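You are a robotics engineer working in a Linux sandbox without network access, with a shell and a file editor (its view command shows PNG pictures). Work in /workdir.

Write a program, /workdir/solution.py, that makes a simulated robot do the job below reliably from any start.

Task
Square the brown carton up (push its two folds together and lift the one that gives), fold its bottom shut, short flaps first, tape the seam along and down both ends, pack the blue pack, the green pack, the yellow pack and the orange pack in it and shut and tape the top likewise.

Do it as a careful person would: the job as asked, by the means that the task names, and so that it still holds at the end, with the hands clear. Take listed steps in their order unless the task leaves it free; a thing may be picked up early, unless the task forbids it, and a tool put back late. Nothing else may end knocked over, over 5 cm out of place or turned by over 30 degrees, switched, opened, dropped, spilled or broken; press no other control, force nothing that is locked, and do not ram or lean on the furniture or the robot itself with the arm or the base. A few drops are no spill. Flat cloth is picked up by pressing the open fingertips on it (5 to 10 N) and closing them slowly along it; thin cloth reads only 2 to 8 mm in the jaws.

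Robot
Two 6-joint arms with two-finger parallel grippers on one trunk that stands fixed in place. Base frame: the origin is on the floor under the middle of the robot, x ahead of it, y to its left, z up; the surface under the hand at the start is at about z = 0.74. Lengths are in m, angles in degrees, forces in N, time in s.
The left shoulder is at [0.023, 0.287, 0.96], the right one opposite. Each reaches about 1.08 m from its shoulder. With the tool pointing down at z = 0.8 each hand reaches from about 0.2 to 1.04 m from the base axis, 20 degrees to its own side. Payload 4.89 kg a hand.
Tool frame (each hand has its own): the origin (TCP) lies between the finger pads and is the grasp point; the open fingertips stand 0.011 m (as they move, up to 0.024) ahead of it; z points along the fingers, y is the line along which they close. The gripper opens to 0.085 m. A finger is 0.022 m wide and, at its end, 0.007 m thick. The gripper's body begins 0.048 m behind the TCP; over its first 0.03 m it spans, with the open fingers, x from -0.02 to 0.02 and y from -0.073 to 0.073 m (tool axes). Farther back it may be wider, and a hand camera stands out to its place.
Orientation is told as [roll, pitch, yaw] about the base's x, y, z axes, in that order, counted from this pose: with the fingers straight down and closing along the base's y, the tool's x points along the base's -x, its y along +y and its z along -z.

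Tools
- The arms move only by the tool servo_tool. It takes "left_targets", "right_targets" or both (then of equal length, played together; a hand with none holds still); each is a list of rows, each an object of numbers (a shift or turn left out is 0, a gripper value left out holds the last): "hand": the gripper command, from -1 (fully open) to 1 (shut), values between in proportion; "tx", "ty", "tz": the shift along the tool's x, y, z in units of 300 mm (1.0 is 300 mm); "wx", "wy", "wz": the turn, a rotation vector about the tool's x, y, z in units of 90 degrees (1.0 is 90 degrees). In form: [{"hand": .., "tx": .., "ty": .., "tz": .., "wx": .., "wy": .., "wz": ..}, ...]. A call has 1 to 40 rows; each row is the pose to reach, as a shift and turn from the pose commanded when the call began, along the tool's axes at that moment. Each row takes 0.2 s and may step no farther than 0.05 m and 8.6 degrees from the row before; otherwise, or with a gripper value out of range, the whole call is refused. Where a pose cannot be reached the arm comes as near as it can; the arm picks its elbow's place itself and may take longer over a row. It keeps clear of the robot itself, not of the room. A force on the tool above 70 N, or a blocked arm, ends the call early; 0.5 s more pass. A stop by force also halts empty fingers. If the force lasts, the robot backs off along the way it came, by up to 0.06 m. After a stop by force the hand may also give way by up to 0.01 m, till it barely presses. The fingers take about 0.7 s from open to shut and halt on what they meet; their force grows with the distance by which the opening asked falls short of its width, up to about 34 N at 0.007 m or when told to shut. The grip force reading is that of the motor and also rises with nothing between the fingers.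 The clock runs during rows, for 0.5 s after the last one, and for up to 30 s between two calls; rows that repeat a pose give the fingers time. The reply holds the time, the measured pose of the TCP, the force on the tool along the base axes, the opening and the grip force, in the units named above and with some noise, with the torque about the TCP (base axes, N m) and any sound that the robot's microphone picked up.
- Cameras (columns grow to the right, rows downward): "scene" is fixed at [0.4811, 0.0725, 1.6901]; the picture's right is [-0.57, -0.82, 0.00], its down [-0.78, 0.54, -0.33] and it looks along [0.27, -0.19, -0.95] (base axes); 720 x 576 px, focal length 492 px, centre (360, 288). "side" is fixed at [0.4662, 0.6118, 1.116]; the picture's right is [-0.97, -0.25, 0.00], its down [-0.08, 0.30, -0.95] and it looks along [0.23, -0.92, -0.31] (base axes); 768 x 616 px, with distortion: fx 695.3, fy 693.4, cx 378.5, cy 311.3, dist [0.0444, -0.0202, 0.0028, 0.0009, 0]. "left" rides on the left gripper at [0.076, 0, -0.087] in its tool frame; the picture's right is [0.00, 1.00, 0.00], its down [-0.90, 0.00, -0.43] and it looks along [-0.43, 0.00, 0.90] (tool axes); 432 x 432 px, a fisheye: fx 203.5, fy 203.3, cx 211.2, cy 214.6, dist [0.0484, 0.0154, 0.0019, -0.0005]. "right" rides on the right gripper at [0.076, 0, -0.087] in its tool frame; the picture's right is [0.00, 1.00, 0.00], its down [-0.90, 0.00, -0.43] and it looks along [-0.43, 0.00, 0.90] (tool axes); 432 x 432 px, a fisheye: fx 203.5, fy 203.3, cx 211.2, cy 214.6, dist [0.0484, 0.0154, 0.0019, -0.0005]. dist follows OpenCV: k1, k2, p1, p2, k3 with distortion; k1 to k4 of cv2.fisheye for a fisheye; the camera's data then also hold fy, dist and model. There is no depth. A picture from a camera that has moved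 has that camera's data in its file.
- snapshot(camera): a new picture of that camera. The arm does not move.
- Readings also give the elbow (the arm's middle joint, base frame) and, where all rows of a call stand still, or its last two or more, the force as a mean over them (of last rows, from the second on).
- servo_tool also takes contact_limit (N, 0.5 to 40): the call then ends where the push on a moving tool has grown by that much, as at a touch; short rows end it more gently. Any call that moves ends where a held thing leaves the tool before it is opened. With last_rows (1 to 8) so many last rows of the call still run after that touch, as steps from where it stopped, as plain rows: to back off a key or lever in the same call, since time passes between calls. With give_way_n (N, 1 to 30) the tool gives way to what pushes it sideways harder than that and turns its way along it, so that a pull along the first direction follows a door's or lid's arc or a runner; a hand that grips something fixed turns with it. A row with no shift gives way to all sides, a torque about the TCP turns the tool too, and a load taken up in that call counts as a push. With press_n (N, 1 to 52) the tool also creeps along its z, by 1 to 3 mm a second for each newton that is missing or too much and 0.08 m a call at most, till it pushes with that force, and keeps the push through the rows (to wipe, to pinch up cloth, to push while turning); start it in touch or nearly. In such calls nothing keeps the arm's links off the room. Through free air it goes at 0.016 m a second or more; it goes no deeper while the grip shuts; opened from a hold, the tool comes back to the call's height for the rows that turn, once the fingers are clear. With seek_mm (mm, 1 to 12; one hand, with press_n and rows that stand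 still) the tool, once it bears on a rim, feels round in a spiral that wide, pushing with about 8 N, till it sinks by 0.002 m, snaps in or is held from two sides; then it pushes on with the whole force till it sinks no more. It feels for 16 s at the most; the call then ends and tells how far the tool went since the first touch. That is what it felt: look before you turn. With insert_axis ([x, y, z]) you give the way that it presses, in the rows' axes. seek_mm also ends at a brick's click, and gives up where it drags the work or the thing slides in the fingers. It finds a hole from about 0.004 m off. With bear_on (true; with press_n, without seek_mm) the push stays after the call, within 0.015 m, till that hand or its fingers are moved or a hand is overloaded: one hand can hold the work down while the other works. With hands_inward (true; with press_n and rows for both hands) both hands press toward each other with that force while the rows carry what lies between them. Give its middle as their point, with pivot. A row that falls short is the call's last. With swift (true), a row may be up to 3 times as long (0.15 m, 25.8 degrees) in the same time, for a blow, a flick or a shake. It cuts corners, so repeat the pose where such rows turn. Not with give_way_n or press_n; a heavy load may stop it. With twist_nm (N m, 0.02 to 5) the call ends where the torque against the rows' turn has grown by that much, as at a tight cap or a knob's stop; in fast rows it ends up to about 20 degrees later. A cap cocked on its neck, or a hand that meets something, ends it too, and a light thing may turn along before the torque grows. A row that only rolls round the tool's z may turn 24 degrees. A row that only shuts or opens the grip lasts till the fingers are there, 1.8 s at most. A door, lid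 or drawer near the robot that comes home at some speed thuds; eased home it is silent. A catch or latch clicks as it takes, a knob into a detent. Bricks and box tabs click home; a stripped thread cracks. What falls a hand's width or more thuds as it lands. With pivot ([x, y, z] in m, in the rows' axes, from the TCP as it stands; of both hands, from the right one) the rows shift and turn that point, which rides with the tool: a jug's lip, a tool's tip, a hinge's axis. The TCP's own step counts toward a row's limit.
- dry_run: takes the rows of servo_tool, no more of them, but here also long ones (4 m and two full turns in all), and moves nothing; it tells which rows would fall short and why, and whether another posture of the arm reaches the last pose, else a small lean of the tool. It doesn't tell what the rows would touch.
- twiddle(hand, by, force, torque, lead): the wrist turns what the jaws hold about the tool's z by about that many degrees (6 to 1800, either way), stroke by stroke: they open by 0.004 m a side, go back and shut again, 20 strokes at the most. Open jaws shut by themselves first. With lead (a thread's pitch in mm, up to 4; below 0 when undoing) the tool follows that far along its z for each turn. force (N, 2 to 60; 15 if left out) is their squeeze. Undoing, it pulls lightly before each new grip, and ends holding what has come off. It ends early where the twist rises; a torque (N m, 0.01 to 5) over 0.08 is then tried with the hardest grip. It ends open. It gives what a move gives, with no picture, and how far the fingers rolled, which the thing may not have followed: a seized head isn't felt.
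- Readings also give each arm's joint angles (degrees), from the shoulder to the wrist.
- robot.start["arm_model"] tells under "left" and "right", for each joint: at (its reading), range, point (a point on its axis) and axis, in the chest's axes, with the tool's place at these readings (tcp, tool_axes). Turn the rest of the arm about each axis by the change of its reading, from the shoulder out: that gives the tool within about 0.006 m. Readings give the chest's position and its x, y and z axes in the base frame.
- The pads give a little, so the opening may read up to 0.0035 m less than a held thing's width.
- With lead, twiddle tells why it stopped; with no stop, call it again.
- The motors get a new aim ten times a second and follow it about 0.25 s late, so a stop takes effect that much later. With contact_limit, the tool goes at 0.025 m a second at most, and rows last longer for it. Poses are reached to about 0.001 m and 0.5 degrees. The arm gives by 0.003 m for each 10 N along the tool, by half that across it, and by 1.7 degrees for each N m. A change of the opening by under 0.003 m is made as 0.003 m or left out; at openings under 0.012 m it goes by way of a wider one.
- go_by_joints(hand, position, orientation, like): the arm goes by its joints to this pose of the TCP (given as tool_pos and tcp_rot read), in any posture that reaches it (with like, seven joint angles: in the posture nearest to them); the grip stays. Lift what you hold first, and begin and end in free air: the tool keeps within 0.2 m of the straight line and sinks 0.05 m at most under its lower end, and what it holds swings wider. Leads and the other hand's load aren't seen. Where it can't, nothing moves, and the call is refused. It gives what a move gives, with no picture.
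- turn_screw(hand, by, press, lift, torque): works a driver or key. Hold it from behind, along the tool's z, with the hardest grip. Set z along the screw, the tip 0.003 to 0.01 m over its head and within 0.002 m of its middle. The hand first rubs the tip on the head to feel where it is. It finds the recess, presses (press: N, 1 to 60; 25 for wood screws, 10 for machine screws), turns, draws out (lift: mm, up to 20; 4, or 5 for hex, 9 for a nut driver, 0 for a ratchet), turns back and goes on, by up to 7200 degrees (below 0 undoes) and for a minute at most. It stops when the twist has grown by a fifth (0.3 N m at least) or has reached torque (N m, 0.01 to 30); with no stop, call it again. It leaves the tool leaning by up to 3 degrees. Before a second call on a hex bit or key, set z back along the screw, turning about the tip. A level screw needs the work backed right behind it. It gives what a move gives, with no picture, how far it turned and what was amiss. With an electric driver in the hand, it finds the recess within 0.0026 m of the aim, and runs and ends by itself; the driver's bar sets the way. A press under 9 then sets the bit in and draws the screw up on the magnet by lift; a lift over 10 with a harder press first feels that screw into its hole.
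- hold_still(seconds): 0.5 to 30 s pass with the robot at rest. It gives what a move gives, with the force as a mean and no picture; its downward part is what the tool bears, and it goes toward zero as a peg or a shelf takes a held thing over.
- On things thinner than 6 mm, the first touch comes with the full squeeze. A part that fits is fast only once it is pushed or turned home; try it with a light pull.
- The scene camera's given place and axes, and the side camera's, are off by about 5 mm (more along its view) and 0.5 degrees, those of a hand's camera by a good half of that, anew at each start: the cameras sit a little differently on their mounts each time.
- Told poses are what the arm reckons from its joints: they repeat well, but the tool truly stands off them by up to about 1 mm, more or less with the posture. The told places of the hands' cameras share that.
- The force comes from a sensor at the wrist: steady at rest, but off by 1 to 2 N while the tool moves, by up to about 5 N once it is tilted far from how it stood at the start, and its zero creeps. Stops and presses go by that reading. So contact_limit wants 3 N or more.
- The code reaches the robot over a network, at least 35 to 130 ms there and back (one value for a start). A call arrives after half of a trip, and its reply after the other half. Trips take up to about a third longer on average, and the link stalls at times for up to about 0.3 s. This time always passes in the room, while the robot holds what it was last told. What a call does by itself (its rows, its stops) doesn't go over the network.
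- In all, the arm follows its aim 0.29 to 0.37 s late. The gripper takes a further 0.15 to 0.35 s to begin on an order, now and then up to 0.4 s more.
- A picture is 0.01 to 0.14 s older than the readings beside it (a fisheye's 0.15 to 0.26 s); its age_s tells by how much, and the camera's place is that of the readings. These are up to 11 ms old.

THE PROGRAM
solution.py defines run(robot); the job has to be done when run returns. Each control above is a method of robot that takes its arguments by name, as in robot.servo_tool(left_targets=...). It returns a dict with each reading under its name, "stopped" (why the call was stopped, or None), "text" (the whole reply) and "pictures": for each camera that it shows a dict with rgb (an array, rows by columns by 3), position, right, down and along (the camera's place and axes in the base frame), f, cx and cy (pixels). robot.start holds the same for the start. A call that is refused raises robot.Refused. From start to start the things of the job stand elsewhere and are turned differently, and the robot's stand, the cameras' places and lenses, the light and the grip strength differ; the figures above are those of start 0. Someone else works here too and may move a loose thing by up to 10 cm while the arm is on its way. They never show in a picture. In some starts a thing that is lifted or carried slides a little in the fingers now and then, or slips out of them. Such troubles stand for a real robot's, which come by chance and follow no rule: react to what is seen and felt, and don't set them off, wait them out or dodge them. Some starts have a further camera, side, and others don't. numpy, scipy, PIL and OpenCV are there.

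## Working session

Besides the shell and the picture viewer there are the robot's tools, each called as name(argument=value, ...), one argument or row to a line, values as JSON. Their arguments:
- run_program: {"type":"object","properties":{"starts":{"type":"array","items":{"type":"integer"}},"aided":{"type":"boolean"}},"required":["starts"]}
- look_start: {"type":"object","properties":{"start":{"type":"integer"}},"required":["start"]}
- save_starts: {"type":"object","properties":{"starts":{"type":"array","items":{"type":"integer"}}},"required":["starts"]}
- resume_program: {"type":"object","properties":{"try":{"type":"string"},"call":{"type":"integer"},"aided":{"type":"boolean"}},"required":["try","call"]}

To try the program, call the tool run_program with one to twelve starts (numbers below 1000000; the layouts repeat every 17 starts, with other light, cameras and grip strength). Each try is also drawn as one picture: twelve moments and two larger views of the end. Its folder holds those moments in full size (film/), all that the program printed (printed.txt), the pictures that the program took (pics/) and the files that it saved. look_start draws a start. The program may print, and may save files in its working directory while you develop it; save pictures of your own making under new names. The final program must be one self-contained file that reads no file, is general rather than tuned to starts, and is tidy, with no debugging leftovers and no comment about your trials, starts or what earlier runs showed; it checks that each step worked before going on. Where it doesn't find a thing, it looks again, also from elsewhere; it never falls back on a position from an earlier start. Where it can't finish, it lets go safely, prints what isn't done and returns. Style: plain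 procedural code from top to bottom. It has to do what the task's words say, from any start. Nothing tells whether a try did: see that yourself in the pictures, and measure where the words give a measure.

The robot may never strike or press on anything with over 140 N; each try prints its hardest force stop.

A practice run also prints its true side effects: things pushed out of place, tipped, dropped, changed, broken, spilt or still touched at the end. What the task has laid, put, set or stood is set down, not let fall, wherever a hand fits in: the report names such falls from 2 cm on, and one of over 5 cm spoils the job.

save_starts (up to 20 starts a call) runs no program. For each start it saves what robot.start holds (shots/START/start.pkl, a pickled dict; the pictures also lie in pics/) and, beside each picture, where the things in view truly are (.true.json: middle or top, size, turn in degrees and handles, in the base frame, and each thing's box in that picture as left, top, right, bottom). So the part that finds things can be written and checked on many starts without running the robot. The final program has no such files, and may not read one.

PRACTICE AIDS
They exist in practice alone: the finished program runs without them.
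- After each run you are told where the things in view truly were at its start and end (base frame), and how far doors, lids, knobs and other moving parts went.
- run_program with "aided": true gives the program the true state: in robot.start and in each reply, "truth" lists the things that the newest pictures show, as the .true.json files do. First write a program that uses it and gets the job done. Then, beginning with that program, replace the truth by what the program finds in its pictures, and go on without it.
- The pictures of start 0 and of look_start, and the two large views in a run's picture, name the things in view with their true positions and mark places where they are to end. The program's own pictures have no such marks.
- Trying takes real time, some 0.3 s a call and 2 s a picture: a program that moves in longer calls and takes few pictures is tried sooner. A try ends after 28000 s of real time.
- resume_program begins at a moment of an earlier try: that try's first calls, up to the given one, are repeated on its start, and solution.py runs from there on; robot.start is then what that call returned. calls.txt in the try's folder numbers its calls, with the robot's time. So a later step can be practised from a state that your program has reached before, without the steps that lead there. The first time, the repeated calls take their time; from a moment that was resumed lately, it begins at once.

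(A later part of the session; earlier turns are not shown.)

View /tmp/a0.png

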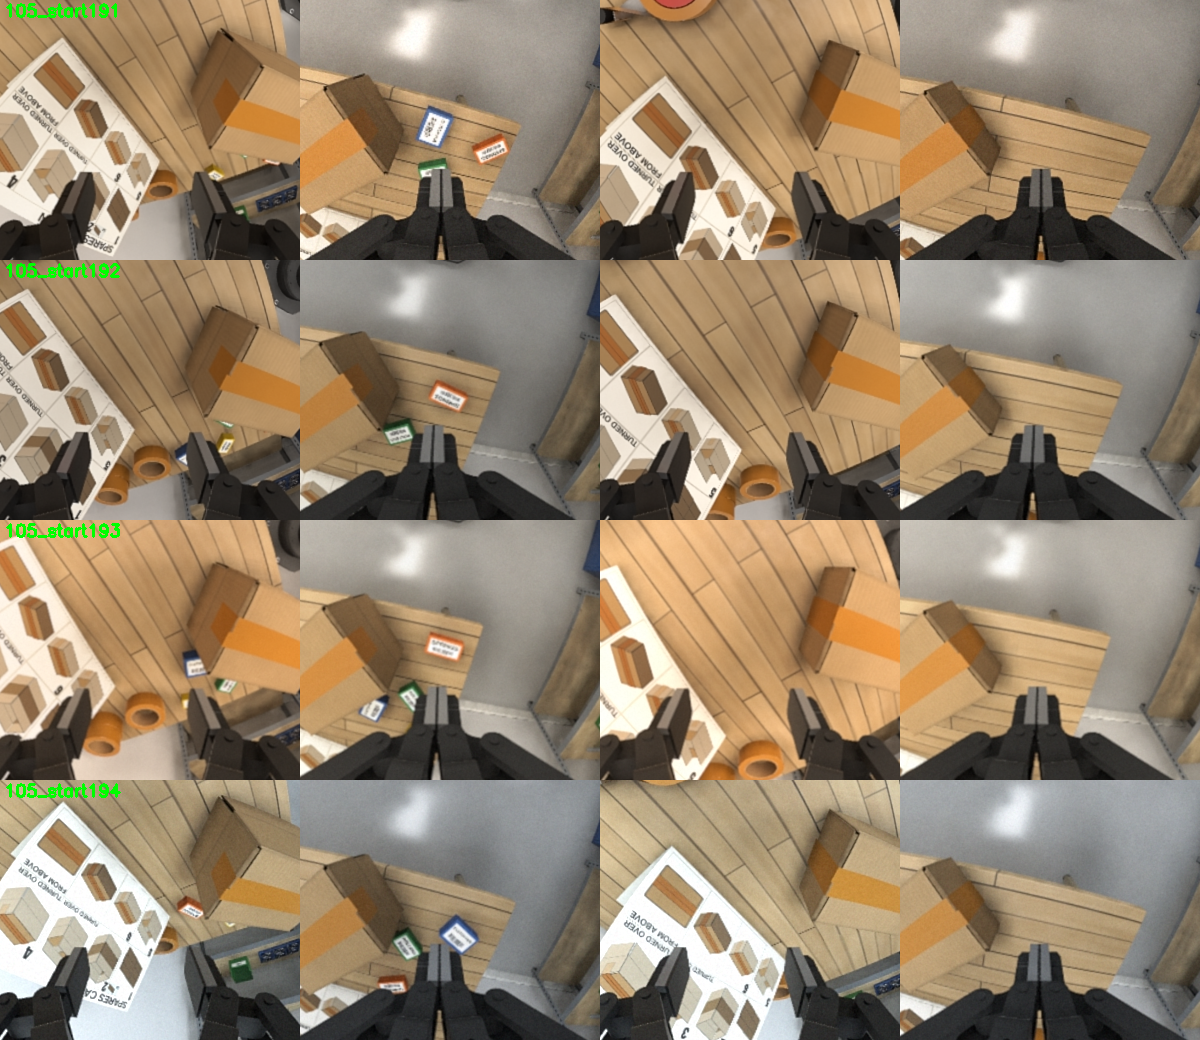

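View /tmp/a1.png

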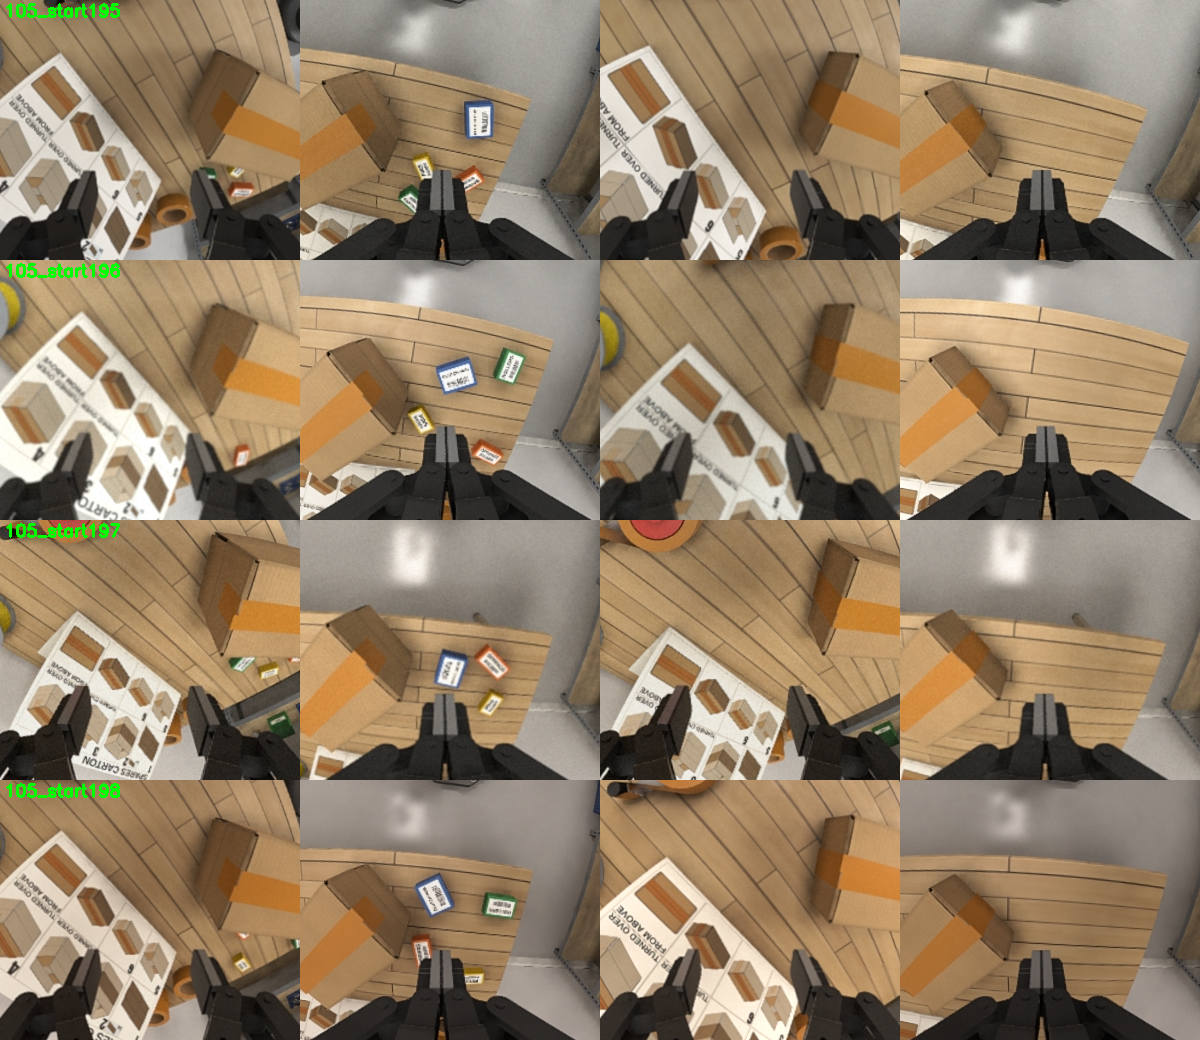

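View /tmp/a2.png

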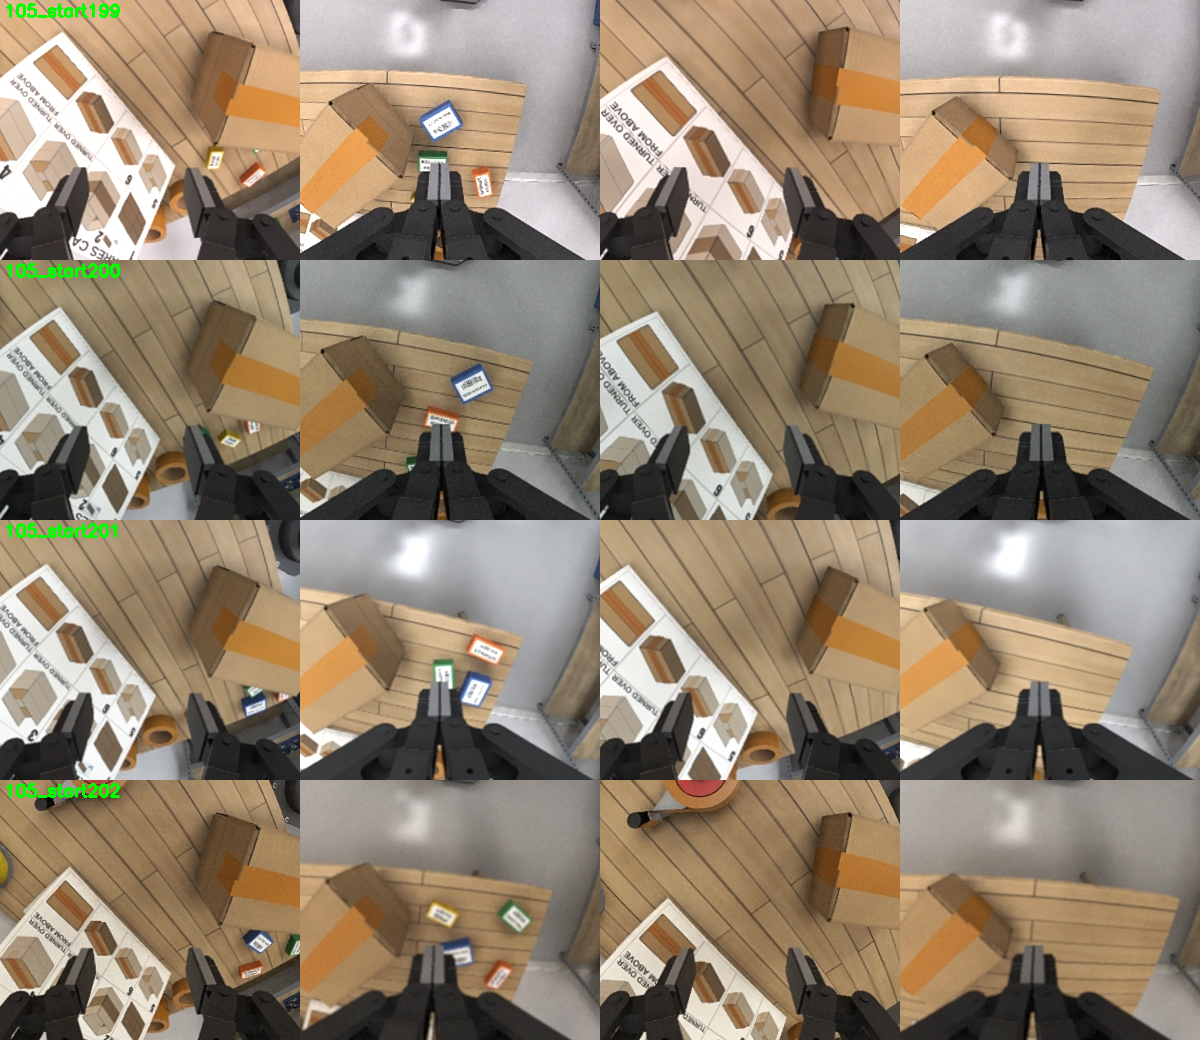

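```bash
cd /workdir && cat runs/105_start193/printed.txt | head -40; ls runs/105_start193; ls runs/105_start193/pics | grep png | tr '\n' ' '; grep -n -i "left the\|slip\|thud" runs/105_start193/calls.txt | head; cat dev/calls.py
```

```text
Trying to pack the green pack: the green pack has slipped out of the fingers.
The carton is packed, shut and taped.
calls.txt
film
film.png
pics
printed.txt
solution.py
000_left.png 000_right.png 000_scene.png 000_side.png 008_right.png 011_right.png 013_right.png 016_right.png 020_left.png 022_left.png 027_right.png 044_right.png 063_right.png 076_right.png 077_right.png 115_right.png 117_right.png 125_right.png 128_right.png 130_right.png 133_right.png 135_right.png 139_right.png 141_right.png 145_right.png 147_right.png 149_right.png 162_right.png 166_right.png 169_right.png 172_right.png 174_right.png 176_right.png 182_right.png 184_right.png 186_right.png 188_right.png 190_right.png 197_right.png 204_right.png 206_right.png 208_right.png 212_left.png 215_right.png 225_right.png 236_right.png 238_right.png 248_right.png 249_right.png 252_left.png 258_right.png 273_right.png 277_left.png 282_left.png 293_left.png 295_left.png 301_left.png 316_right.png 319_left.png 324_left.png 339_left.png 345_right.png 359_right.png 363_left.png 368_left.png 383_right.png 386_right.png 424_right.png 426_right.png 432_right.png 435_right.png 437_right.png 439_right.png 441_right.png 445_right.png 447_right.png 450_right.png 452_right.png 461_right.png 471_right.png 474_right.png 480_right.png 482_right.png 484_right.png 486_right.png 490_right.png 492_right.png 495_right.png 497_right.png 499_right.png 505_right.png 511_right.png 513_right.png 515_right.png 518_left.png import sys,glob
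d=sorted(glob.glob('/workdir/runs/%s*'%sys.argv[1]))[0]
P=sorted((f.split('/')[-1] for f in glob.glob(d+'/pics/*.png')),key=lambda f:int(f.split('_')[0])); P=[p for p in P if not p.startswith('000')]
S=[l.split()[0] for l in open(d+'/calls.txt') if 'snapshot' in l]
print(' '.join('%s=%s'%(p[:-4],c) for p,c in zip(P,S) if int(sys.argv[2])<=int(p.split('_')[0])<=int(sys.argv[3])))
```

```bash
cd /workdir && cat runs/105_start194/printed.txt | head -20; echo; cat runs/105_start191/printed.txt | head -20; ls src; wc -l src/*
```

```text
Trying to pack the blue pack: the blue pack is not between the fingers.
Trying to pack the yellow pack: the yellow pack has slipped out of the fingers.
The carton is packed, shut and taped.

Trying to shut and tape its bottom: the tape gun has slipped out of the fingers.
Trying to pack the yellow pack: the yellow pack is not between the fingers.
The carton is packed, shut and taped.
1_base.py
2_look.py
3_see.py
4_carton.py
5_tape.py
6_packs.py
7_run.py
  377 src/1_base.py
  187 src/2_look.py
  318 src/3_see.py
  316 src/4_carton.py
  212 src/5_tape.py
  199 src/6_packs.py
   70 src/7_run.py
 1679 total
```

```bash
cd /workdir && cat src/6_packs.py; cat src/7_run.py; P=runs/105_start193/pics; python3 dev/show.py /tmp/b.png 1 4 $P/277_left.png $P/282_left.png $P/293_left.png $P/295_left.png $P/301_left.png $P/316_right.png $P/319_left.png $P/324_left.png $P/339_left.png $P/345_right.png $P/359_right.png $P/383_right.png; python3 dev/calls.py 105_start193 250 390
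```

```text
# ---------------------------------------------------------------- packing

def pack_hold(size, side, lean):
    """The pose of the tool in a pack's frame, with the camera to one side (a heading) and the wrist leaning there."""
    return pose([0, 0, 0.028 - size[2] / 2], tool_axes(blend(-UP, -toward(side), lean), toward(side)))


def held_width(size, side):
    return size[0] if side % 180 else size[1]


def room_for(balls, name):
    """The smallest gap between some balls and the carton or a pack other than the named one."""
    blocks = [(frame, np.array(size) / 2) for other, (frame, size) in world["packs"].items() if other != name]
    return min(clearance(*block, balls) for block in blocks + [(world["carton"], OPEN_CARTON)])


def arm_clearance(hand, name, target, opening):
    """The smallest gap between an arm at this pose and the carton, the other packs and the bench; -1 out of reach."""
    angles = posture(hand, target)
    if angles is None:
        return -1.0
    apart = (min(opening, OPEN) + FINGER_THICKNESS) / 2
    tips = grid([-0.01, 0.01], [-apart, apart], [0.01], [0.0]).reshape(-1, 4)
    body, tips = (np.column_stack([place(target, balls[:, :3]), balls[:, 3]]) for balls in (HAND_BALLS, tips))
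    balls = np.vstack([body, arm_balls(hand, angles)])
    return min(room_for(np.vstack([balls, tips]), name), *(balls[:, 2] - balls[:, 3] - BENCH))


def place_in_carton(size, side):
    """The frame of a pack on the lower of two piles, turned so that the hand's camera is toward the middle."""
    end = min((-1, 1), key=lambda end: round(pile_at(place(world["carton"], [end * 0.048, 0, 0])), 3))
    point = place(world["carton"], [end * 0.048, 0, 0])
    return level_pose(*point[:2], heading_of(world["carton"]) + 90 + 90 * end + side, pile_at(point) + size[2] / 2)


def workable(hand, name, grasp, width):
    """Whether the hand can get to this pose on the bench, and away from it, past the carton."""
    hover = shifted(grasp, UP * 0.09)
    if any(arm_clearance(hand, name, stop, width + 0.02) < 0.004 for stop in (grasp, hover)):
        return False
    top = raised(hand, hover, 1.0)
    way = [[*point, 0.05] for point in np.linspace(hover[:3, 3], top[:3, 3], 5)]
    return reaches(hand, top, hover, grasp) and clearance(world["carton"], OPEN_CARTON, way) > 0


def direct_way(name, frame, size):
    """The hand and the side of a hold with which the pack goes straight into the carton, if any does."""
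    ways = []
    for hand, side in [(hand, side) for hand in HANDS for side in (0, 180)]:
        hold = pack_hold(size, side, 12)
        grasp, inside = frame @ hold, place_in_carton(size, side) @ hold
        if (workable(hand, name, grasp, size[1]) and reaches(hand, inside, shifted(inside, UP * 0.2))
                and reaches(hand, inside, raised(hand, inside, 0.99))):
            ways.append((min(arm_clearance(hand, name, grasp, SHUT), 0.02), posture(hand, grasp)[2], hand, side))
    return (*max(ways)[2:], 12, None) if ways else None


def free_for_pack(name, point, room):
    """Whether a pack at this point is well on the bench, this far from the other things."""
    return (0.05 < point[0] - world["edge"] < 0.34 and point[1] < world["left"]
            and clearance(pose(point, np.eye(3)), np.zeros(3), pack_balls(but=name) + gun_balls()) > room
            and clearance(world["carton"], OPEN_CARTON, [*point, 0]) > room)


def relay_way(name, frame, size):
    """A hand, a hold and a free place on the bench from which the pack can go on into the carton."""
    spots = grid(world["edge"] + np.arange(0.06, 0.22, 0.05), np.arange(-0.45, 0.25, 0.03), [frame[2, 3]])
    spots = sorted((spot for spot in spots.reshape(-1, 3) if free_for_pack(name, spot, 0.05)),
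                   key=lambda spot: np.linalg.norm(spot - frame[:3, 3]) + 2 * np.linalg.norm(spot - shoulder("right"))
                   - free_for_pack(name, spot, 0.075))
    for hand, side, lean in [(hand, side, lean) for sides in ((0, 180), (90, 270))
                             for lean in (12, -10, 25, -25, 38, -38) for hand in HANDS for side in sides]:
        hold, width = pack_hold(size, side, lean), held_width(size, side)
        if width > OPEN - 0.012 or not workable(hand, name, frame @ hold, width):
            continue
        for spot in [spot for spot in spots if hand == "right" or spot[1] > world["carton"][1, 3]]:
            for goal in [pose(spot, turn(UP, heading_of(frame) + swing)) for swing in (0, 30, -30, 60, -60, 90, -90)]:
                if workable(hand, name, goal @ hold, width) and direct_way(name, goal, size):
                    return hand, side, lean, goal
    return None


def pushing_path(frame, size, slide, axes):
    """The poses in which shut fingers come down behind a pack, slide it and leave again."""
    back = -unit(slide)
    overhang = max(0.0, back @ axes[:, 2]) / -axes[2, 2] * (size[2] - 0.008)
    behind = frame[:3, 3] + UP * (0.016 - size[2] / 2) + back * (abs(back @ frame[:3, :3]) @ size / 2 + overhang)
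    on, loose, away = touching(behind, back, axes, SHUT), back * 0.008, -axes[:, 2]
    return [shifted(on, by) for by in (loose + away * 0.15, loose + away * 0.05, loose,
                                       slide, slide + loose, slide + loose + away * 0.15)]


def slide_way(name, frame, size):
    """A slide that gives the hands more room at a pack or brings it nearer; with a hand and its path."""
    def merit(slide):
        room = max(arm_clearance(hand, name, shifted(frame, slide) @ pack_hold(size, side, lean), size[1] + 0.02)
                   for hand in HANDS for side in (0, 180) for lean in (12, -25, 25))
        return np.clip(room, -0.03, 0.02) - 0.1 * np.linalg.norm(frame[:3, 3] + slide - shoulder("left"))

    def free(slide):
        footprint = place(frame, grid(*[np.linspace(-1, 1, 5) * (span / 2 - 0.004) for span in size[:2]], [0]))
        swept = [[*(point + slide * share), 0] for point in footprint.reshape(-1, 3) for share in (0.4, 0.7, 1.0)]
        return room_for(swept, name) > 0 and free_for_pack(name, frame[:3, 3] + slide, 0.0)

    slides = [frame[:3, :3] @ toward(side) * length for side in (0, 90, 180, 270) for length in (0.04, 0.07, 0.1)]
    slants = [tool_axes(toward(heading) * lean - UP, toward(heading + camera)) for lean in (0.2, 0.5, 0.9, 1.2)
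              for camera in (180, 0) for heading in sorted(range(-150, 151, 30), key=abs)]
    for slide in sorted(filter(free, slides), key=merit, reverse=True):
        for hand, axes in [(hand, axes) for axes in slants for hand in HANDS]:
            path = pushing_path(frame, size, slide, axes)
            if all(arm_clearance(hand, name, stop, SHUT) > 0.008 for stop in path[::-1]):
                return slide, hand, path
    raise Trouble(f"the {name} pack cannot be reached")


def slide_pack(name, frame, size):
    """Pushes a pack that neither hand can take to a better place."""
    slide, hand, path = slide_way(name, frame, size)
    grip(**{hand: SHUT})
    come_down(0.99, **{hand: path[0]})
    move(step=0.02, **{hand: path[1]})
    if move(step=0.005, touch=6, **{hand: path[2]}):
        raise Trouble(f"the fingers find no room behind the {name} pack")
    move(step=0.008, **{hand: path[3:]})
    world["packs"][name] = shifted(frame, slide), size
    rise(0.99, hand)
    park(hand)


def take_pack(name):
    """Picks a pack up. Returns the side of the hold and, if it cannot go straight in, a place to relay it to."""
    frame, size = world["packs"][name]
    for _ in range(5):
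        way = direct_way(name, frame, size) or relay_way(name, frame, size)
        if way is None:
            slide_pack(name, frame, size)
            see_carton("upright", reach=0.05, swing=15)
            park("right")
            frame, size = see_pack(name)
            continue
        hand, side, lean, relay = way
        hold, width = pack_hold(size, side, lean), held_width(size, side)
        grip(**{hand: width + 0.02})
        come_down(1.0, **{hand: shifted(frame @ hold, UP * 0.09)})
        seen = note_packs(snapshot(hand), name)
        if seen is not None and world["packs"][name][1] == size:
            seen = min((seen, seen @ pose([0, 0, 0], turn(UP, 180))), key=lambda one: gap_between(frame, one)[1])
            shift, angle = gap_between(frame, seen)
            if shift < 0.02 and angle < 12:
                frame = seen
                break
        rise(1.0, hand)
        park(hand)
        frame, size = see_pack(name)
    else:
        raise Trouble(f"the {name} pack cannot be reached")
    move(step=0.02, **{hand: shifted(frame @ hold, UP * 0.04)})
    if move(step=0.005, touch=6, **{hand: frame @ hold}):
        raise Trouble(f"the fingers have come down on the {name} pack")
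    grip(**{hand: SHUT})
    if not grips(hand, width):
        raise Trouble(f"the {name} pack is not between the fingers")
    world["packs"][name] = frame, size
    world["held"] = {"name": f"{name} pack", "hand": hand, "width": width, "pack": name, "hold": hold, "from": frame}
    move(step=0.015, **{hand: shifted(frame @ hold, UP * 0.08)})
    rise(0.99, hand)
    return side, relay


def set_down(goal, clear):
    """Lowers the held pack, upright over the last stretch (clear), onto what lies under the goal, and lets go."""
    name, hand, hold, width = (world["held"][key] for key in ("pack", "hand", "hold", "width"))
    travel(**{hand: raised(hand, goal @ hold, 0.99)})
    world["packs"][name] = goal, world["packs"][name][1]
    move(step=0.02, **{hand: [shifted(goal @ hold, UP * above) for above in (clear, 0.03)]})
    move(step=0.004, touch=3, **{hand: shifted(goal @ hold, -UP * 0.015)})
    world["held"] = None
    grip(**{hand: width + 0.012})
    move(step=0.02, **{hand: shifted(goal @ hold, UP * clear)})
    rise(0.99, hand)
    park(hand)


def pack_one(name):
    """Moves a pack till it is seen in the carton."""
    park(*HANDS)
    for _ in range(4):
        if in_carton(see_pack(name)[0][:3, 3]):
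            world["packed"][name] = world["packs"].pop(name)
            return
        side, relay = take_pack(name)
        if relay is None:
            set_down(place_in_carton(world["packs"][name][1], side), 0.19)
        else:
            set_down(relay, 0.09)
    raise Trouble(f"the {name} pack is not in the carton")


# ---------------------------------------------------------------- the job

def withdraw(hand):
    """Backs a hand away from whatever it touches, and up."""
    here = link["aim"][hand] = tool_pose(hand)
    if here[2, 3] < 1.05:
        back = shifted(here, UP * 0.01 - here[:3, 2] * 0.025)
        if not reaches(hand, back):
            back = shifted(back, unit(shoulder(hand) - here[:3, 3]) * 0.025)
        move(step=0.015, **{hand: back})
        move(step=0.02, **{hand: raised(hand, back, 1.05)})


def let_go():
    """Puts back what a hand still holds, and parks both hands."""
    if world["held"] and "handle" in world["held"]:
        move(step=0.01, right=raised("right", tool_pose("right"), min(tool_pose("right")[2, 3] + 0.12, 1.25)))
        withdraw("left")
        park("left")
        put_gun_back()
    withdraw("left")
    withdraw("right")
    if world["held"]:
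        set_down(world["held"]["from"], 0.09)
    park(*HANDS)


def attempt(title, step, *arguments):
    """Does a step, again after letting go if it has not worked; tells whether it is done."""
    for tries in range(6):
        try:
            if tries:
                let_go()
            step(*arguments)
            return True
        except Trouble as trouble:
            print(f"Trying to {title}: {trouble}.")
    return False


def shut_and_tape(before, after):
    """Folds the upper flaps and tapes them; before and after are the carton's states."""
    fold_flaps(set_for_work(after if world["short flaps in"] else before))
    box = see_carton(after)
    take_gun()
    lay_strip(box)
    rise(box[2, 3] + 0.16, "left")
    park("left")
    attempt("put the tape gun back", return_gun)
    check_tape(see_carton(after))
    world["short flaps in"] = False


def run(robot):
    link.update(robot=robot, reply=robot.start)
    steps = [("draw the hands back", let_go),
             ("find the things on the bench", survey),
             ("square the carton up", square_up),
             ("stand it bottom up", roll_over, "tube", "standing"),
             ("shut and tape its bottom", shut_and_tape, "standing", "bottom up"),
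             ("lay it on its side", roll_over, "bottom up", "on its side"),
             ("stand it upright", roll_over, "on its side", "upright"),
             ("set it ready for packing", set_for_work, "upright"),
             *[(f"pack the {name} pack", pack_one, name) for name in PACKS],
             ("shut and tape its top", shut_and_tape, "upright", "closed")]
    tidying = [("let go", let_go), ("put the tape gun back", return_gun), ("take the hands clear", let_go)]
    while steps and attempt(*steps[0]):
        steps.pop(0)
    undone = [title for title, *_ in steps] + [title for title, step in tidying if not attempt(title, step)]
    print(f"Not done: {'; '.join(undone)}." if undone else "The carton is packed, shut and taped.")
252_left=215 258_right=220 273_right=234 277_left=237 282_left=242 293_left=252 295_left=254 301_left=259 316_right=273 319_left=276 324_left=281 339_left=295 345_right=300 359_right=314 363_left=317 368_left=322 383_right=336 386_right=339
```

View /tmp/b.png

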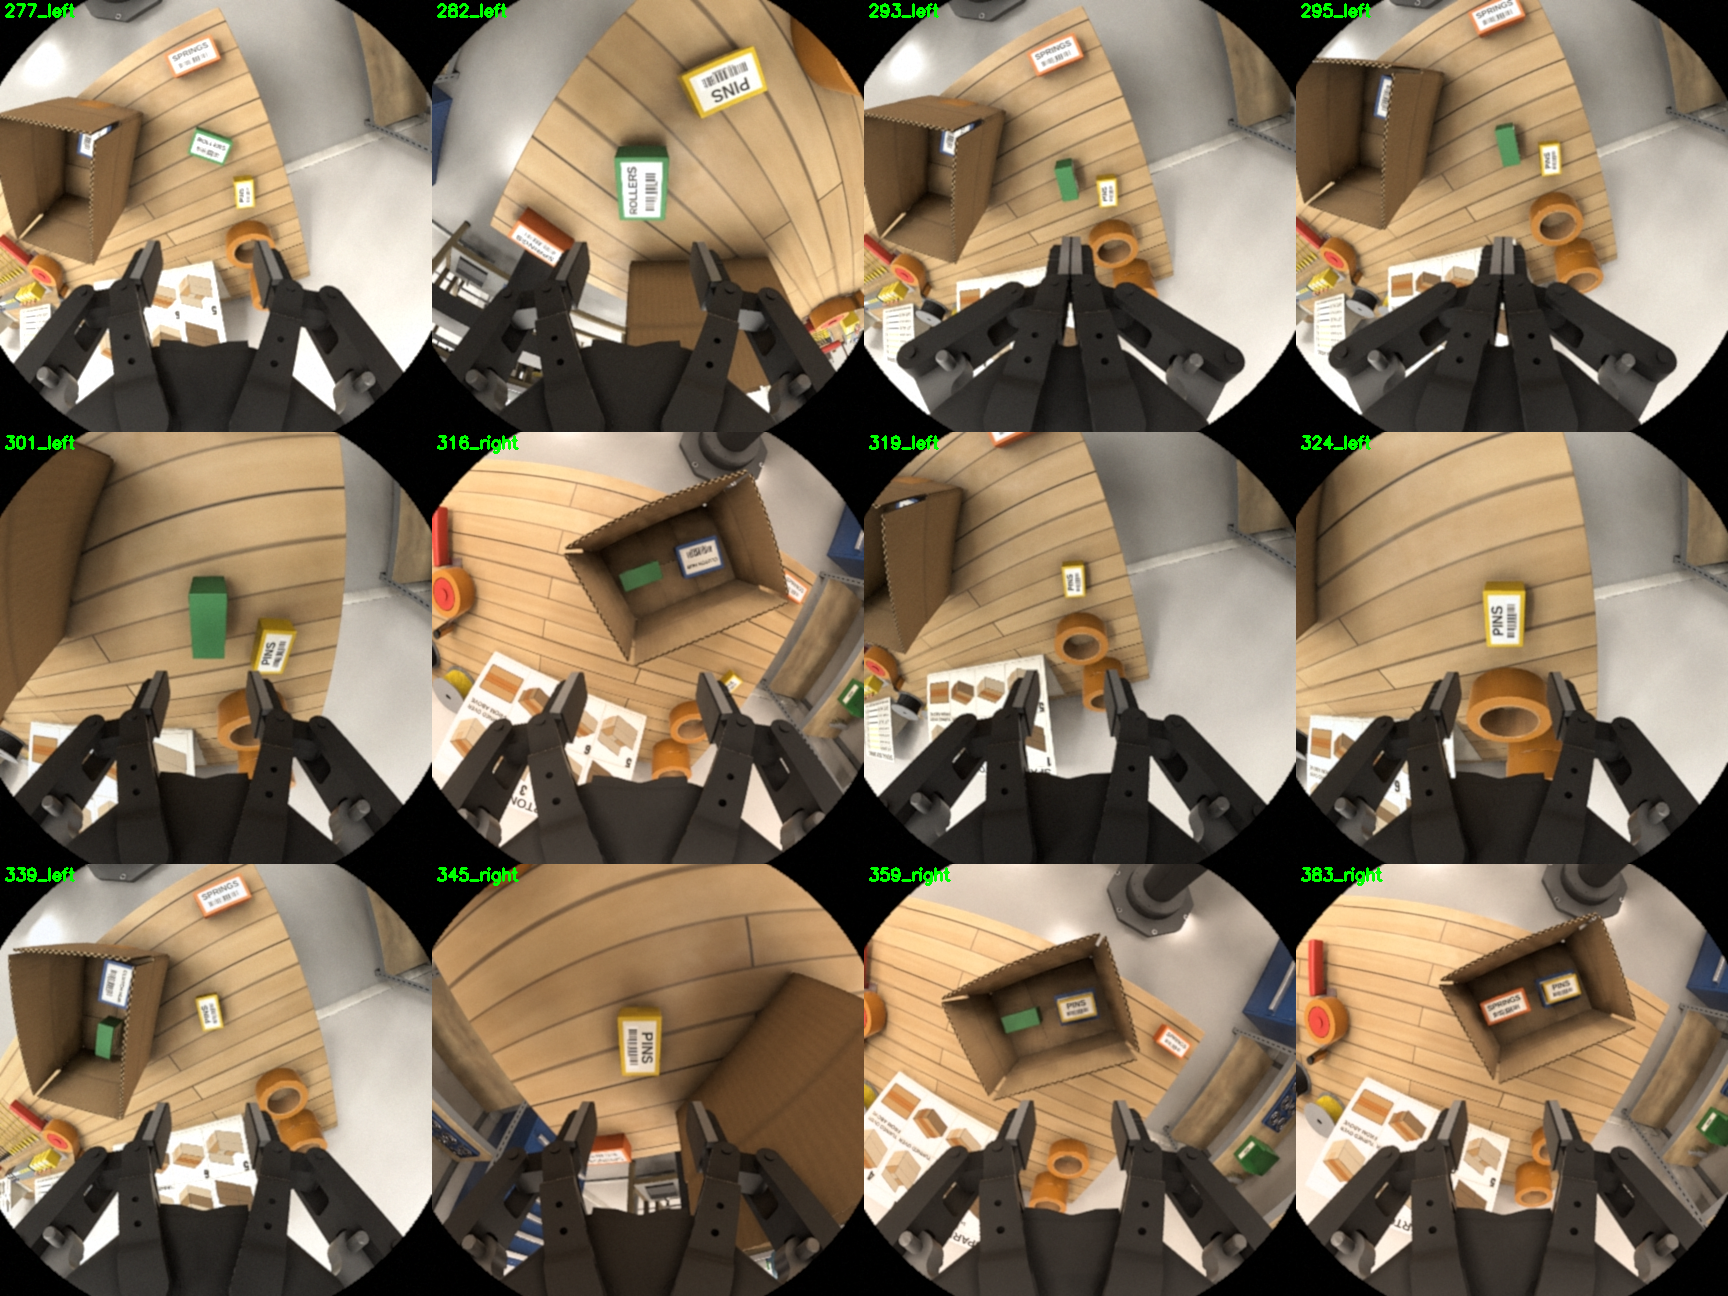

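run_program(
  starts=[203,204,205,206,207],
)

```text
start 203: the program ran to its end; ended at 1106 s after 518 calls; force stops 0; side effects: none; picture: runs/106_start203/film.png
truly, at the start (base frame, m): brown carton middle [0.785, -0.122, 0.742], turned -69.0 degrees; blue pack middle [0.665, 0.065, 0.757], turned -115.0 degrees; brown carton inside top [0.745, -0.137, 0.818], turned -69.0 degrees; green pack middle [0.795, 0.107, 0.755], turned -18.0 degrees; yellow pack middle [0.938, 0.098, 0.753], turned 48.0 degrees; orange pack middle [0.743, 0.206, 0.754], turned 43.0 degrees; brown carton left bottom flap middle [0.697, -0.124, 0.748], turned to 0.0 degrees (shut 90.0, open 0.0); brown carton front bottom flap middle [0.704, -0.153, 0.742], turned to 0.0 degrees (shut 90.0, open 0.0); brown carton back bottom flap middle [0.758, -0.293, 0.751], turned to 0.0 degrees (shut 90.0, open 0.0); brown carton right bottom flap middle [0.772, -0.32, 0.744], turned to -0.0 degrees (shut 90.0, open 0.0); brown carton left wall middle [0.774, -0.094, 0.748], turned to 2.0 degrees (shut 90.0, open 0.0)
truly, at the end (base frame, m): brown carton middle [0.773, -0.105, 0.79], turned -45.0 degrees; blue pack middle [0.683, -0.126, 0.764], turned 135.0 degrees; brown carton inside top [0.718, -0.159, 0.748], turned -45.0 degrees; green pack middle [0.755, -0.197, 0.762], turned -45.0 degrees; yellow pack middle [0.755, -0.198, 0.79], turned 135.0 degrees; orange pack middle [0.683, -0.126, 0.795], turned 135.0 degrees
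truly, parts that move: brown carton left bottom flap turns from 90 (shut) to 0 (open) degrees: 0 at the start, 0 to 94.5 on the way, 89.7 at the end; brown carton front bottom flap turns from 90 (shut) to 0 (open) degrees: 0 at the start, 0 to 90.3 on the way, 90 at the end; brown carton back bottom flap turns from 90 (shut) to 0 (open) degrees: 0 at the start, 0 to 90.5 on the way, 90 at the end; brown carton right bottom flap turns from 90 (shut) to 0 (open) degrees: -0 at the start, -0 to 96 on the way, 89.7 at the end; brown carton left wall turns from 90 (shut) to 0 (open) degrees: 2 at the start, 2 to 135 on the way, 87.8 at the end; brown carton back wall turns from 90 (shut) to 0 (open) degrees: 178 at the start, 45 to 178 on the way, 92.2 at the end; brown carton right wall turns from 90 (shut) to 0 (open) degrees: 2 at the start, 2 to 135 on the way, 87.8 at the end; brown carton back top flap turns from 90 (shut) to 0 (open) degrees: 0 at the start, -0.7 to 90.3 on the way, 90 at the end
Trying to pack the yellow pack: the yellow pack has slipped out of the fingers.
Trying to shut and tape its top: the tape gun has slipped out of the fingers.
The carton is packed, shut and taped.

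start 204: the program ran to its end; ended at 894 s after 423 calls; force stops 0; side effects: none; picture: runs/106_start204/film.png
truly, at the start (base frame, m): brown carton middle [0.782, -0.224, 0.742], turned -101.0 degrees; blue pack middle [0.623, 0.027, 0.757], turned -38.0 degrees; brown carton inside top [0.741, -0.217, 0.818], turned -101.0 degrees; green pack middle [0.771, -0.018, 0.755], turned 150.0 degrees; yellow pack middle [0.85, 0.106, 0.753], turned -177.0 degrees; orange pack middle [0.859, 0.014, 0.754], turned 99.0 degrees; brown carton back bottom flap middle [0.67, -0.356, 0.751], turned to 0.0 degrees (shut 90.0, open 0.0); brown carton right bottom flap middle [0.668, -0.386, 0.744], turned to -0.0 degrees (shut 90.0, open 0.0); brown carton back wall middle [0.755, -0.372, 0.751], turned to 178.0 degrees (shut 90.0, open 0.0); red tape gun middle [0.768, -0.574, 0.769], turned 5.0 degrees; brown carton back top flap middle [0.839, -0.388, 0.751], turned to 0.0 degrees (shut 90.0, open 0.0); brown carton front bottom flap middle [0.698, -0.208, 0.742], turned to 0.0 degrees (shut 90.0, open 0.0); brown carton left bottom flap middle [0.707, -0.179, 0.748], turned to 0.0 degrees (shut 90.0, open 0.0); brown carton left wall middle [0.788, -0.195, 0.748], turned to 2.0 degrees (shut 90.0, open 0.0); brown carton front top flap middle [0.867, -0.24, 0.742], turned to 0.0 degrees (shut 90.0, open 0.0); brown carton left top flap middle [0.869, -0.21, 0.748], turned to 0.0 degrees (shut 90.0, open 0.0)
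truly, at the end (base frame, m): brown carton middle [0.764, -0.149, 0.79], turned -45.0 degrees; blue pack middle [0.679, -0.167, 0.764], turned 133.0 degrees; brown carton inside top [0.71, -0.203, 0.748], turned -45.0 degrees; green pack middle [0.747, -0.241, 0.762], turned -47.0 degrees; yellow pack middle [0.749, -0.241, 0.79], turned 134.0 degrees; orange pack middle [0.679, -0.167, 0.795], turned 133.0 degrees
truly, parts that move: brown carton back bottom flap turns from 90 (shut) to 0 (open) degrees: 0 at the start, 0 to 90.5 on the way, 90 at the end; brown carton right bottom flap turns from 90 (shut) to 0 (open) degrees: -0 at the start, -0 to 93.9 on the way, 89.7 at the end; brown carton back wall turns from 90 (shut) to 0 (open) degrees: 178 at the start, 45 to 178 on the way, 91 at the end; brown carton back top flap turns from 90 (shut) to 0 (open) degrees: 0 at the start, -0.2 to 90.3 on the way, 90 at the end; brown carton front bottom flap turns from 90 (shut) to 0 (open) degrees: 0 at the start, 0 to 90.3 on the way, 90 at the end; brown carton left bottom flap turns from 90 (shut) to 0 (open) degrees: 0 at the start, 0 to 93.8 on the way, 89.7 at the end; brown carton left wall turns from 90 (shut) to 0 (open) degrees: 2 at the start, 2 to 135 on the way, 89 at the end; brown carton front top flap turns from 90 (shut) to 0 (open) degrees: 0 at the start, -0.2 to 90.4 on the way, 90.2 at the end
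The carton is packed, shut and taped.

start 205: the program ran to its end; ended at 1586 s after 671 calls; force stops 0; side effects: none; picture: runs/106_start205/film.png
truly, at the start (base frame, m): blue pack middle [0.76, 0.042, 0.757], turned -166.0 degrees; brown carton inside top [0.729, -0.16, 0.818], turned -72.0 degrees; green pack middle [0.863, 0.034, 0.755], turned 162.0 degrees; yellow pack middle [0.898, 0.149, 0.753], turned 161.0 degrees; orange pack middle [0.761, 0.16, 0.754], turned 49.0 degrees; brown carton front bottom flap middle [0.687, -0.174, 0.742], turned to 0.0 degrees (shut 90.0, open 0.0); brown carton left bottom flap middle [0.681, -0.144, 0.748], turned to 0.0 degrees (shut 90.0, open 0.0); brown carton back bottom flap middle [0.735, -0.316, 0.751], turned to 0.0 degrees (shut 90.0, open 0.0); brown carton right bottom flap middle [0.748, -0.343, 0.744], turned to -0.0 degrees (shut 90.0, open 0.0); brown carton left wall middle [0.76, -0.118, 0.748], turned to 2.0 degrees (shut 90.0, open 0.0); brown carton back wall middle [0.816, -0.289, 0.751], turned to 178.0 degrees (shut 90.0, open 0.0); brown carton right wall middle [0.826, -0.318, 0.744], turned to 2.0 degrees (shut 90.0, open 0.0); brown carton left top flap middle [0.838, -0.092, 0.748], turned to 0.0 degrees (shut 90.0, open 0.0); brown carton front top flap middle [0.851, -0.119, 0.742], turned to 0.0 degrees (shut 90.0, open 0.0); brown carton back top flap middle [0.898, -0.262, 0.751], turned to 0.0 degrees (shut 90.0, open 0.0); brown carton right top flap middle [0.904, -0.291, 0.744], turned to -0.0 degrees (shut 90.0, open 0.0)
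truly, at the end (base frame, m): brown carton middle [0.823, -0.134, 0.79], turned -47.0 degrees; blue pack middle [0.734, -0.155, 0.764], turned 134.0 degrees; brown carton inside top [0.767, -0.187, 0.748], turned -47.0 degrees; green pack middle [0.804, -0.226, 0.762], turned 134.0 degrees; yellow pack middle [0.8, -0.223, 0.79], turned 134.0 degrees; orange pack middle [0.734, -0.154, 0.795], turned 134.0 degrees
truly, parts that move: brown carton front bottom flap turns from 90 (shut) to 0 (open) degrees: 0 at the start, -0.4 to 90.3 on the way, 90 at the end; brown carton left bottom flap turns from 90 (shut) to 0 (open) degrees: 0 at the start, 0 to 94 on the way, 89.7 at the end; brown carton back bottom flap turns from 90 (shut) to 0 (open) degrees: 0 at the start, 0 to 90.4 on the way, 90 at the end; brown carton right bottom flap turns from 90 (shut) to 0 (open) degrees: -0 at the start, -0 to 95.2 on the way, 89.7 at the end; brown carton left wall turns from 90 (shut) to 0 (open) degrees: 2 at the start, 2 to 135 on the way, 87.5 at the end; brown carton back wall turns from 90 (shut) to 0 (open) degrees: 178 at the start, 45 to 178 on the way, 92.5 at the end; brown carton right wall turns from 90 (shut) to 0 (open) degrees: 2 at the start, 2 to 135 on the way, 87.5 at the end; brown carton left top flap turns from 90 (shut) to 0 (open) degrees: 0 at the start, 0 to 92.2 on the way, 90 at the end
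Trying to pack the yellow pack: the yellow pack is not between the fingers.
Trying to pack the yellow pack: the yellow pack cannot be reached.
Trying to pack the yellow pack: the yellow pack cannot be reached.
Trying to pack the yellow pack: the yellow pack cannot be reached.
The carton is packed, shut and taped.

start 206: the program ran to its end; ended at 911 s after 420 calls; force stops 0; side effects: none; picture: runs/106_start206/film.png
truly, at the start (base frame, m): blue pack middle [0.656, 0.085, 0.757], turned -68.0 degrees; brown carton inside top [0.789, -0.075, 0.818], turned -109.0 degrees; green pack middle [0.884, 0.115, 0.755], turned -31.0 degrees; yellow pack middle [0.748, 0.169, 0.753], turned 111.0 degrees; orange pack middle [0.655, 0.175, 0.754], turned 11.0 degrees; brown carton back bottom flap middle [0.697, -0.201, 0.751], turned to 0.0 degrees (shut 90.0, open 0.0); brown carton right bottom flap middle [0.691, -0.231, 0.744], turned to -0.0 degrees (shut 90.0, open 0.0); brown carton right wall middle [0.768, -0.259, 0.744], turned to 2.0 degrees (shut 90.0, open 0.0); brown carton back wall middle [0.778, -0.23, 0.751], turned to 178.0 degrees (shut 90.0, open 0.0); red tape gun middle [0.778, -0.44, 0.769], turned 32.0 degrees; brown carton right top flap middle [0.846, -0.286, 0.744], turned to -0.0 degrees (shut 90.0, open 0.0); brown carton back top flap middle [0.86, -0.259, 0.751], turned to 0.0 degrees (shut 90.0, open 0.0); brown carton front bottom flap middle [0.747, -0.06, 0.742], turned to 0.0 degrees (shut 90.0, open 0.0); brown carton left bottom flap middle [0.761, -0.033, 0.748], turned to 0.0 degrees (shut 90.0, open 0.0); brown carton left wall middle [0.838, -0.06, 0.748], turned to 2.0 degrees (shut 90.0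, open 0.0); brown carton front top flap middle [0.91, -0.117, 0.742], turned to 0.0 degrees (shut 90.0, open 0.0)
truly, at the end (base frame, m): brown carton middle [0.765, -0.084, 0.79], turned -45.0 degrees; blue pack middle [0.678, -0.106, 0.764], turned 135.0 degrees; brown carton inside top [0.71, -0.138, 0.748], turned -45.0 degrees; green pack middle [0.749, -0.177, 0.762], turned -45.0 degrees; yellow pack middle [0.746, -0.175, 0.79], turned 135.0 degrees; orange pack middle [0.678, -0.106, 0.795], turned -45.0 degrees
truly, parts that move: brown carton back bottom flap turns from 90 (shut) to 0 (open) degrees: 0 at the start, 0 to 90.4 on the way, 90 at the end; brown carton right bottom flap turns from 90 (shut) to 0 (open) degrees: -0 at the start, -0 to 94.9 on the way, 89.7 at the end; brown carton right wall turns from 90 (shut) to 0 (open) degrees: 2 at the start, 2 to 135 on the way, 88.4 at the end; brown carton back wall turns from 90 (shut) to 0 (open) degrees: 178 at the start, 45 to 178 on the way, 91.6 at the end; brown carton right top flap turns from 90 (shut) to 0 (open) degrees: -0 at the start, -0 to 92 on the way, 89.9 at the end; brown carton back top flap turns from 90 (shut) to 0 (open) degrees: 0 at the start, -0.7 to 90.3 on the way, 90.1 at the end; brown carton front bottom flap turns from 90 (shut) to 0 (open) degrees: 0 at the start, 0 to 90.3 on the way, 90 at the end; brown carton left bottom flap turns from 90 (shut) to 0 (open) degrees: 0 at the start, 0 to 93.6 on the way, 89.7 at the end
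The carton is packed, shut and taped.

start 207: the program ran to its end; ended at 927 s after 434 calls; force stops 0; side effects: none; picture: runs/106_start207/film.png
truly, at the start (base frame, m): blue pack middle [0.682, 0.174, 0.757], turned -83.0 degrees; brown carton inside top [0.672, -0.077, 0.818], turned -88.0 degrees; green pack middle [0.806, 0.1, 0.755], turned 136.0 degrees; yellow pack middle [0.885, 0.236, 0.753], turned -180.0 degrees; orange pack middle [0.774, 0.201, 0.754], turned 86.0 degrees; brown carton back bottom flap middle [0.633, -0.229, 0.751], turned to 0.0 degrees (shut 90.0, open 0.0); brown carton right bottom flap middle [0.638, -0.259, 0.744], turned to -0.0 degrees (shut 90.0, open 0.0); brown carton front bottom flap middle [0.628, -0.079, 0.742], turned to 0.0 degrees (shut 90.0, open 0.0); brown carton left bottom flap middle [0.631, -0.049, 0.748], turned to 0.0 degrees (shut 90.0, open 0.0); brown carton back wall middle [0.72, -0.226, 0.751], turned to 178.0 degrees (shut 90.0, open 0.0); brown carton right wall middle [0.721, -0.256, 0.744], turned to 2.0 degrees (shut 90.0, open 0.0); brown carton left wall middle [0.713, -0.046, 0.748], turned to 2.0 degrees (shut 90.0, open 0.0); brown carton back top flap middle [0.806, -0.222, 0.751], turned to 0.0 degrees (shut 90.0, open 0.0); brown carton right top flap middle [0.803, -0.253, 0.744], turned to -0.0 degrees (shut 90.0, open 0.0); brown carton front top flap middle [0.801, -0.073, 0.742], turned to 0.0 degrees (shut 90.0, open 0.0); brown carton left top flap middle [0.796, -0.043, 0.748], turned to 0.0 degrees (shut 90.0, open 0.0)
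truly, at the end (base frame, m): brown carton middle [0.772, -0.046, 0.79], turned -46.0 degrees; blue pack middle [0.682, -0.067, 0.764], turned 135.0 degrees; brown carton inside top [0.717, -0.099, 0.748], turned -46.0 degrees; green pack middle [0.754, -0.137, 0.762], turned 135.0 degrees; yellow pack middle [0.752, -0.138, 0.79], turned 135.0 degrees; orange pack middle [0.682, -0.065, 0.795], turned -45.0 degrees
truly, parts that move: brown carton back bottom flap turns from 90 (shut) to 0 (open) degrees: 0 at the start, 0 to 90.5 on the way, 90 at the end; brown carton right bottom flap turns from 90 (shut) to 0 (open) degrees: -0 at the start, -0 to 94.1 on the way, 89.7 at the end; brown carton front bottom flap turns from 90 (shut) to 0 (open) degrees: 0 at the start, 0 to 90.3 on the way, 90 at the end; brown carton left bottom flap turns from 90 (shut) to 0 (open) degrees: 0 at the start, 0 to 93.8 on the way, 89.7 at the end; brown carton back wall turns from 90 (shut) to 0 (open) degrees: 178 at the start, 45 to 178 on the way, 90.9 at the end; brown carton right wall turns from 90 (shut) to 0 (open) degrees: 2 at the start, 2 to 135 on the way, 89.1 at the end; brown carton left wall turns from 90 (shut) to 0 (open) degrees: 2 at the start, 2 to 135 on the way, 89.1 at the end; brown carton back top flap turns from 90 (shut) to 0 (open) degrees: 0 at the start, 0 to 90.3 on the way, 90.1 at the end
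The carton is packed, shut and taped.
```

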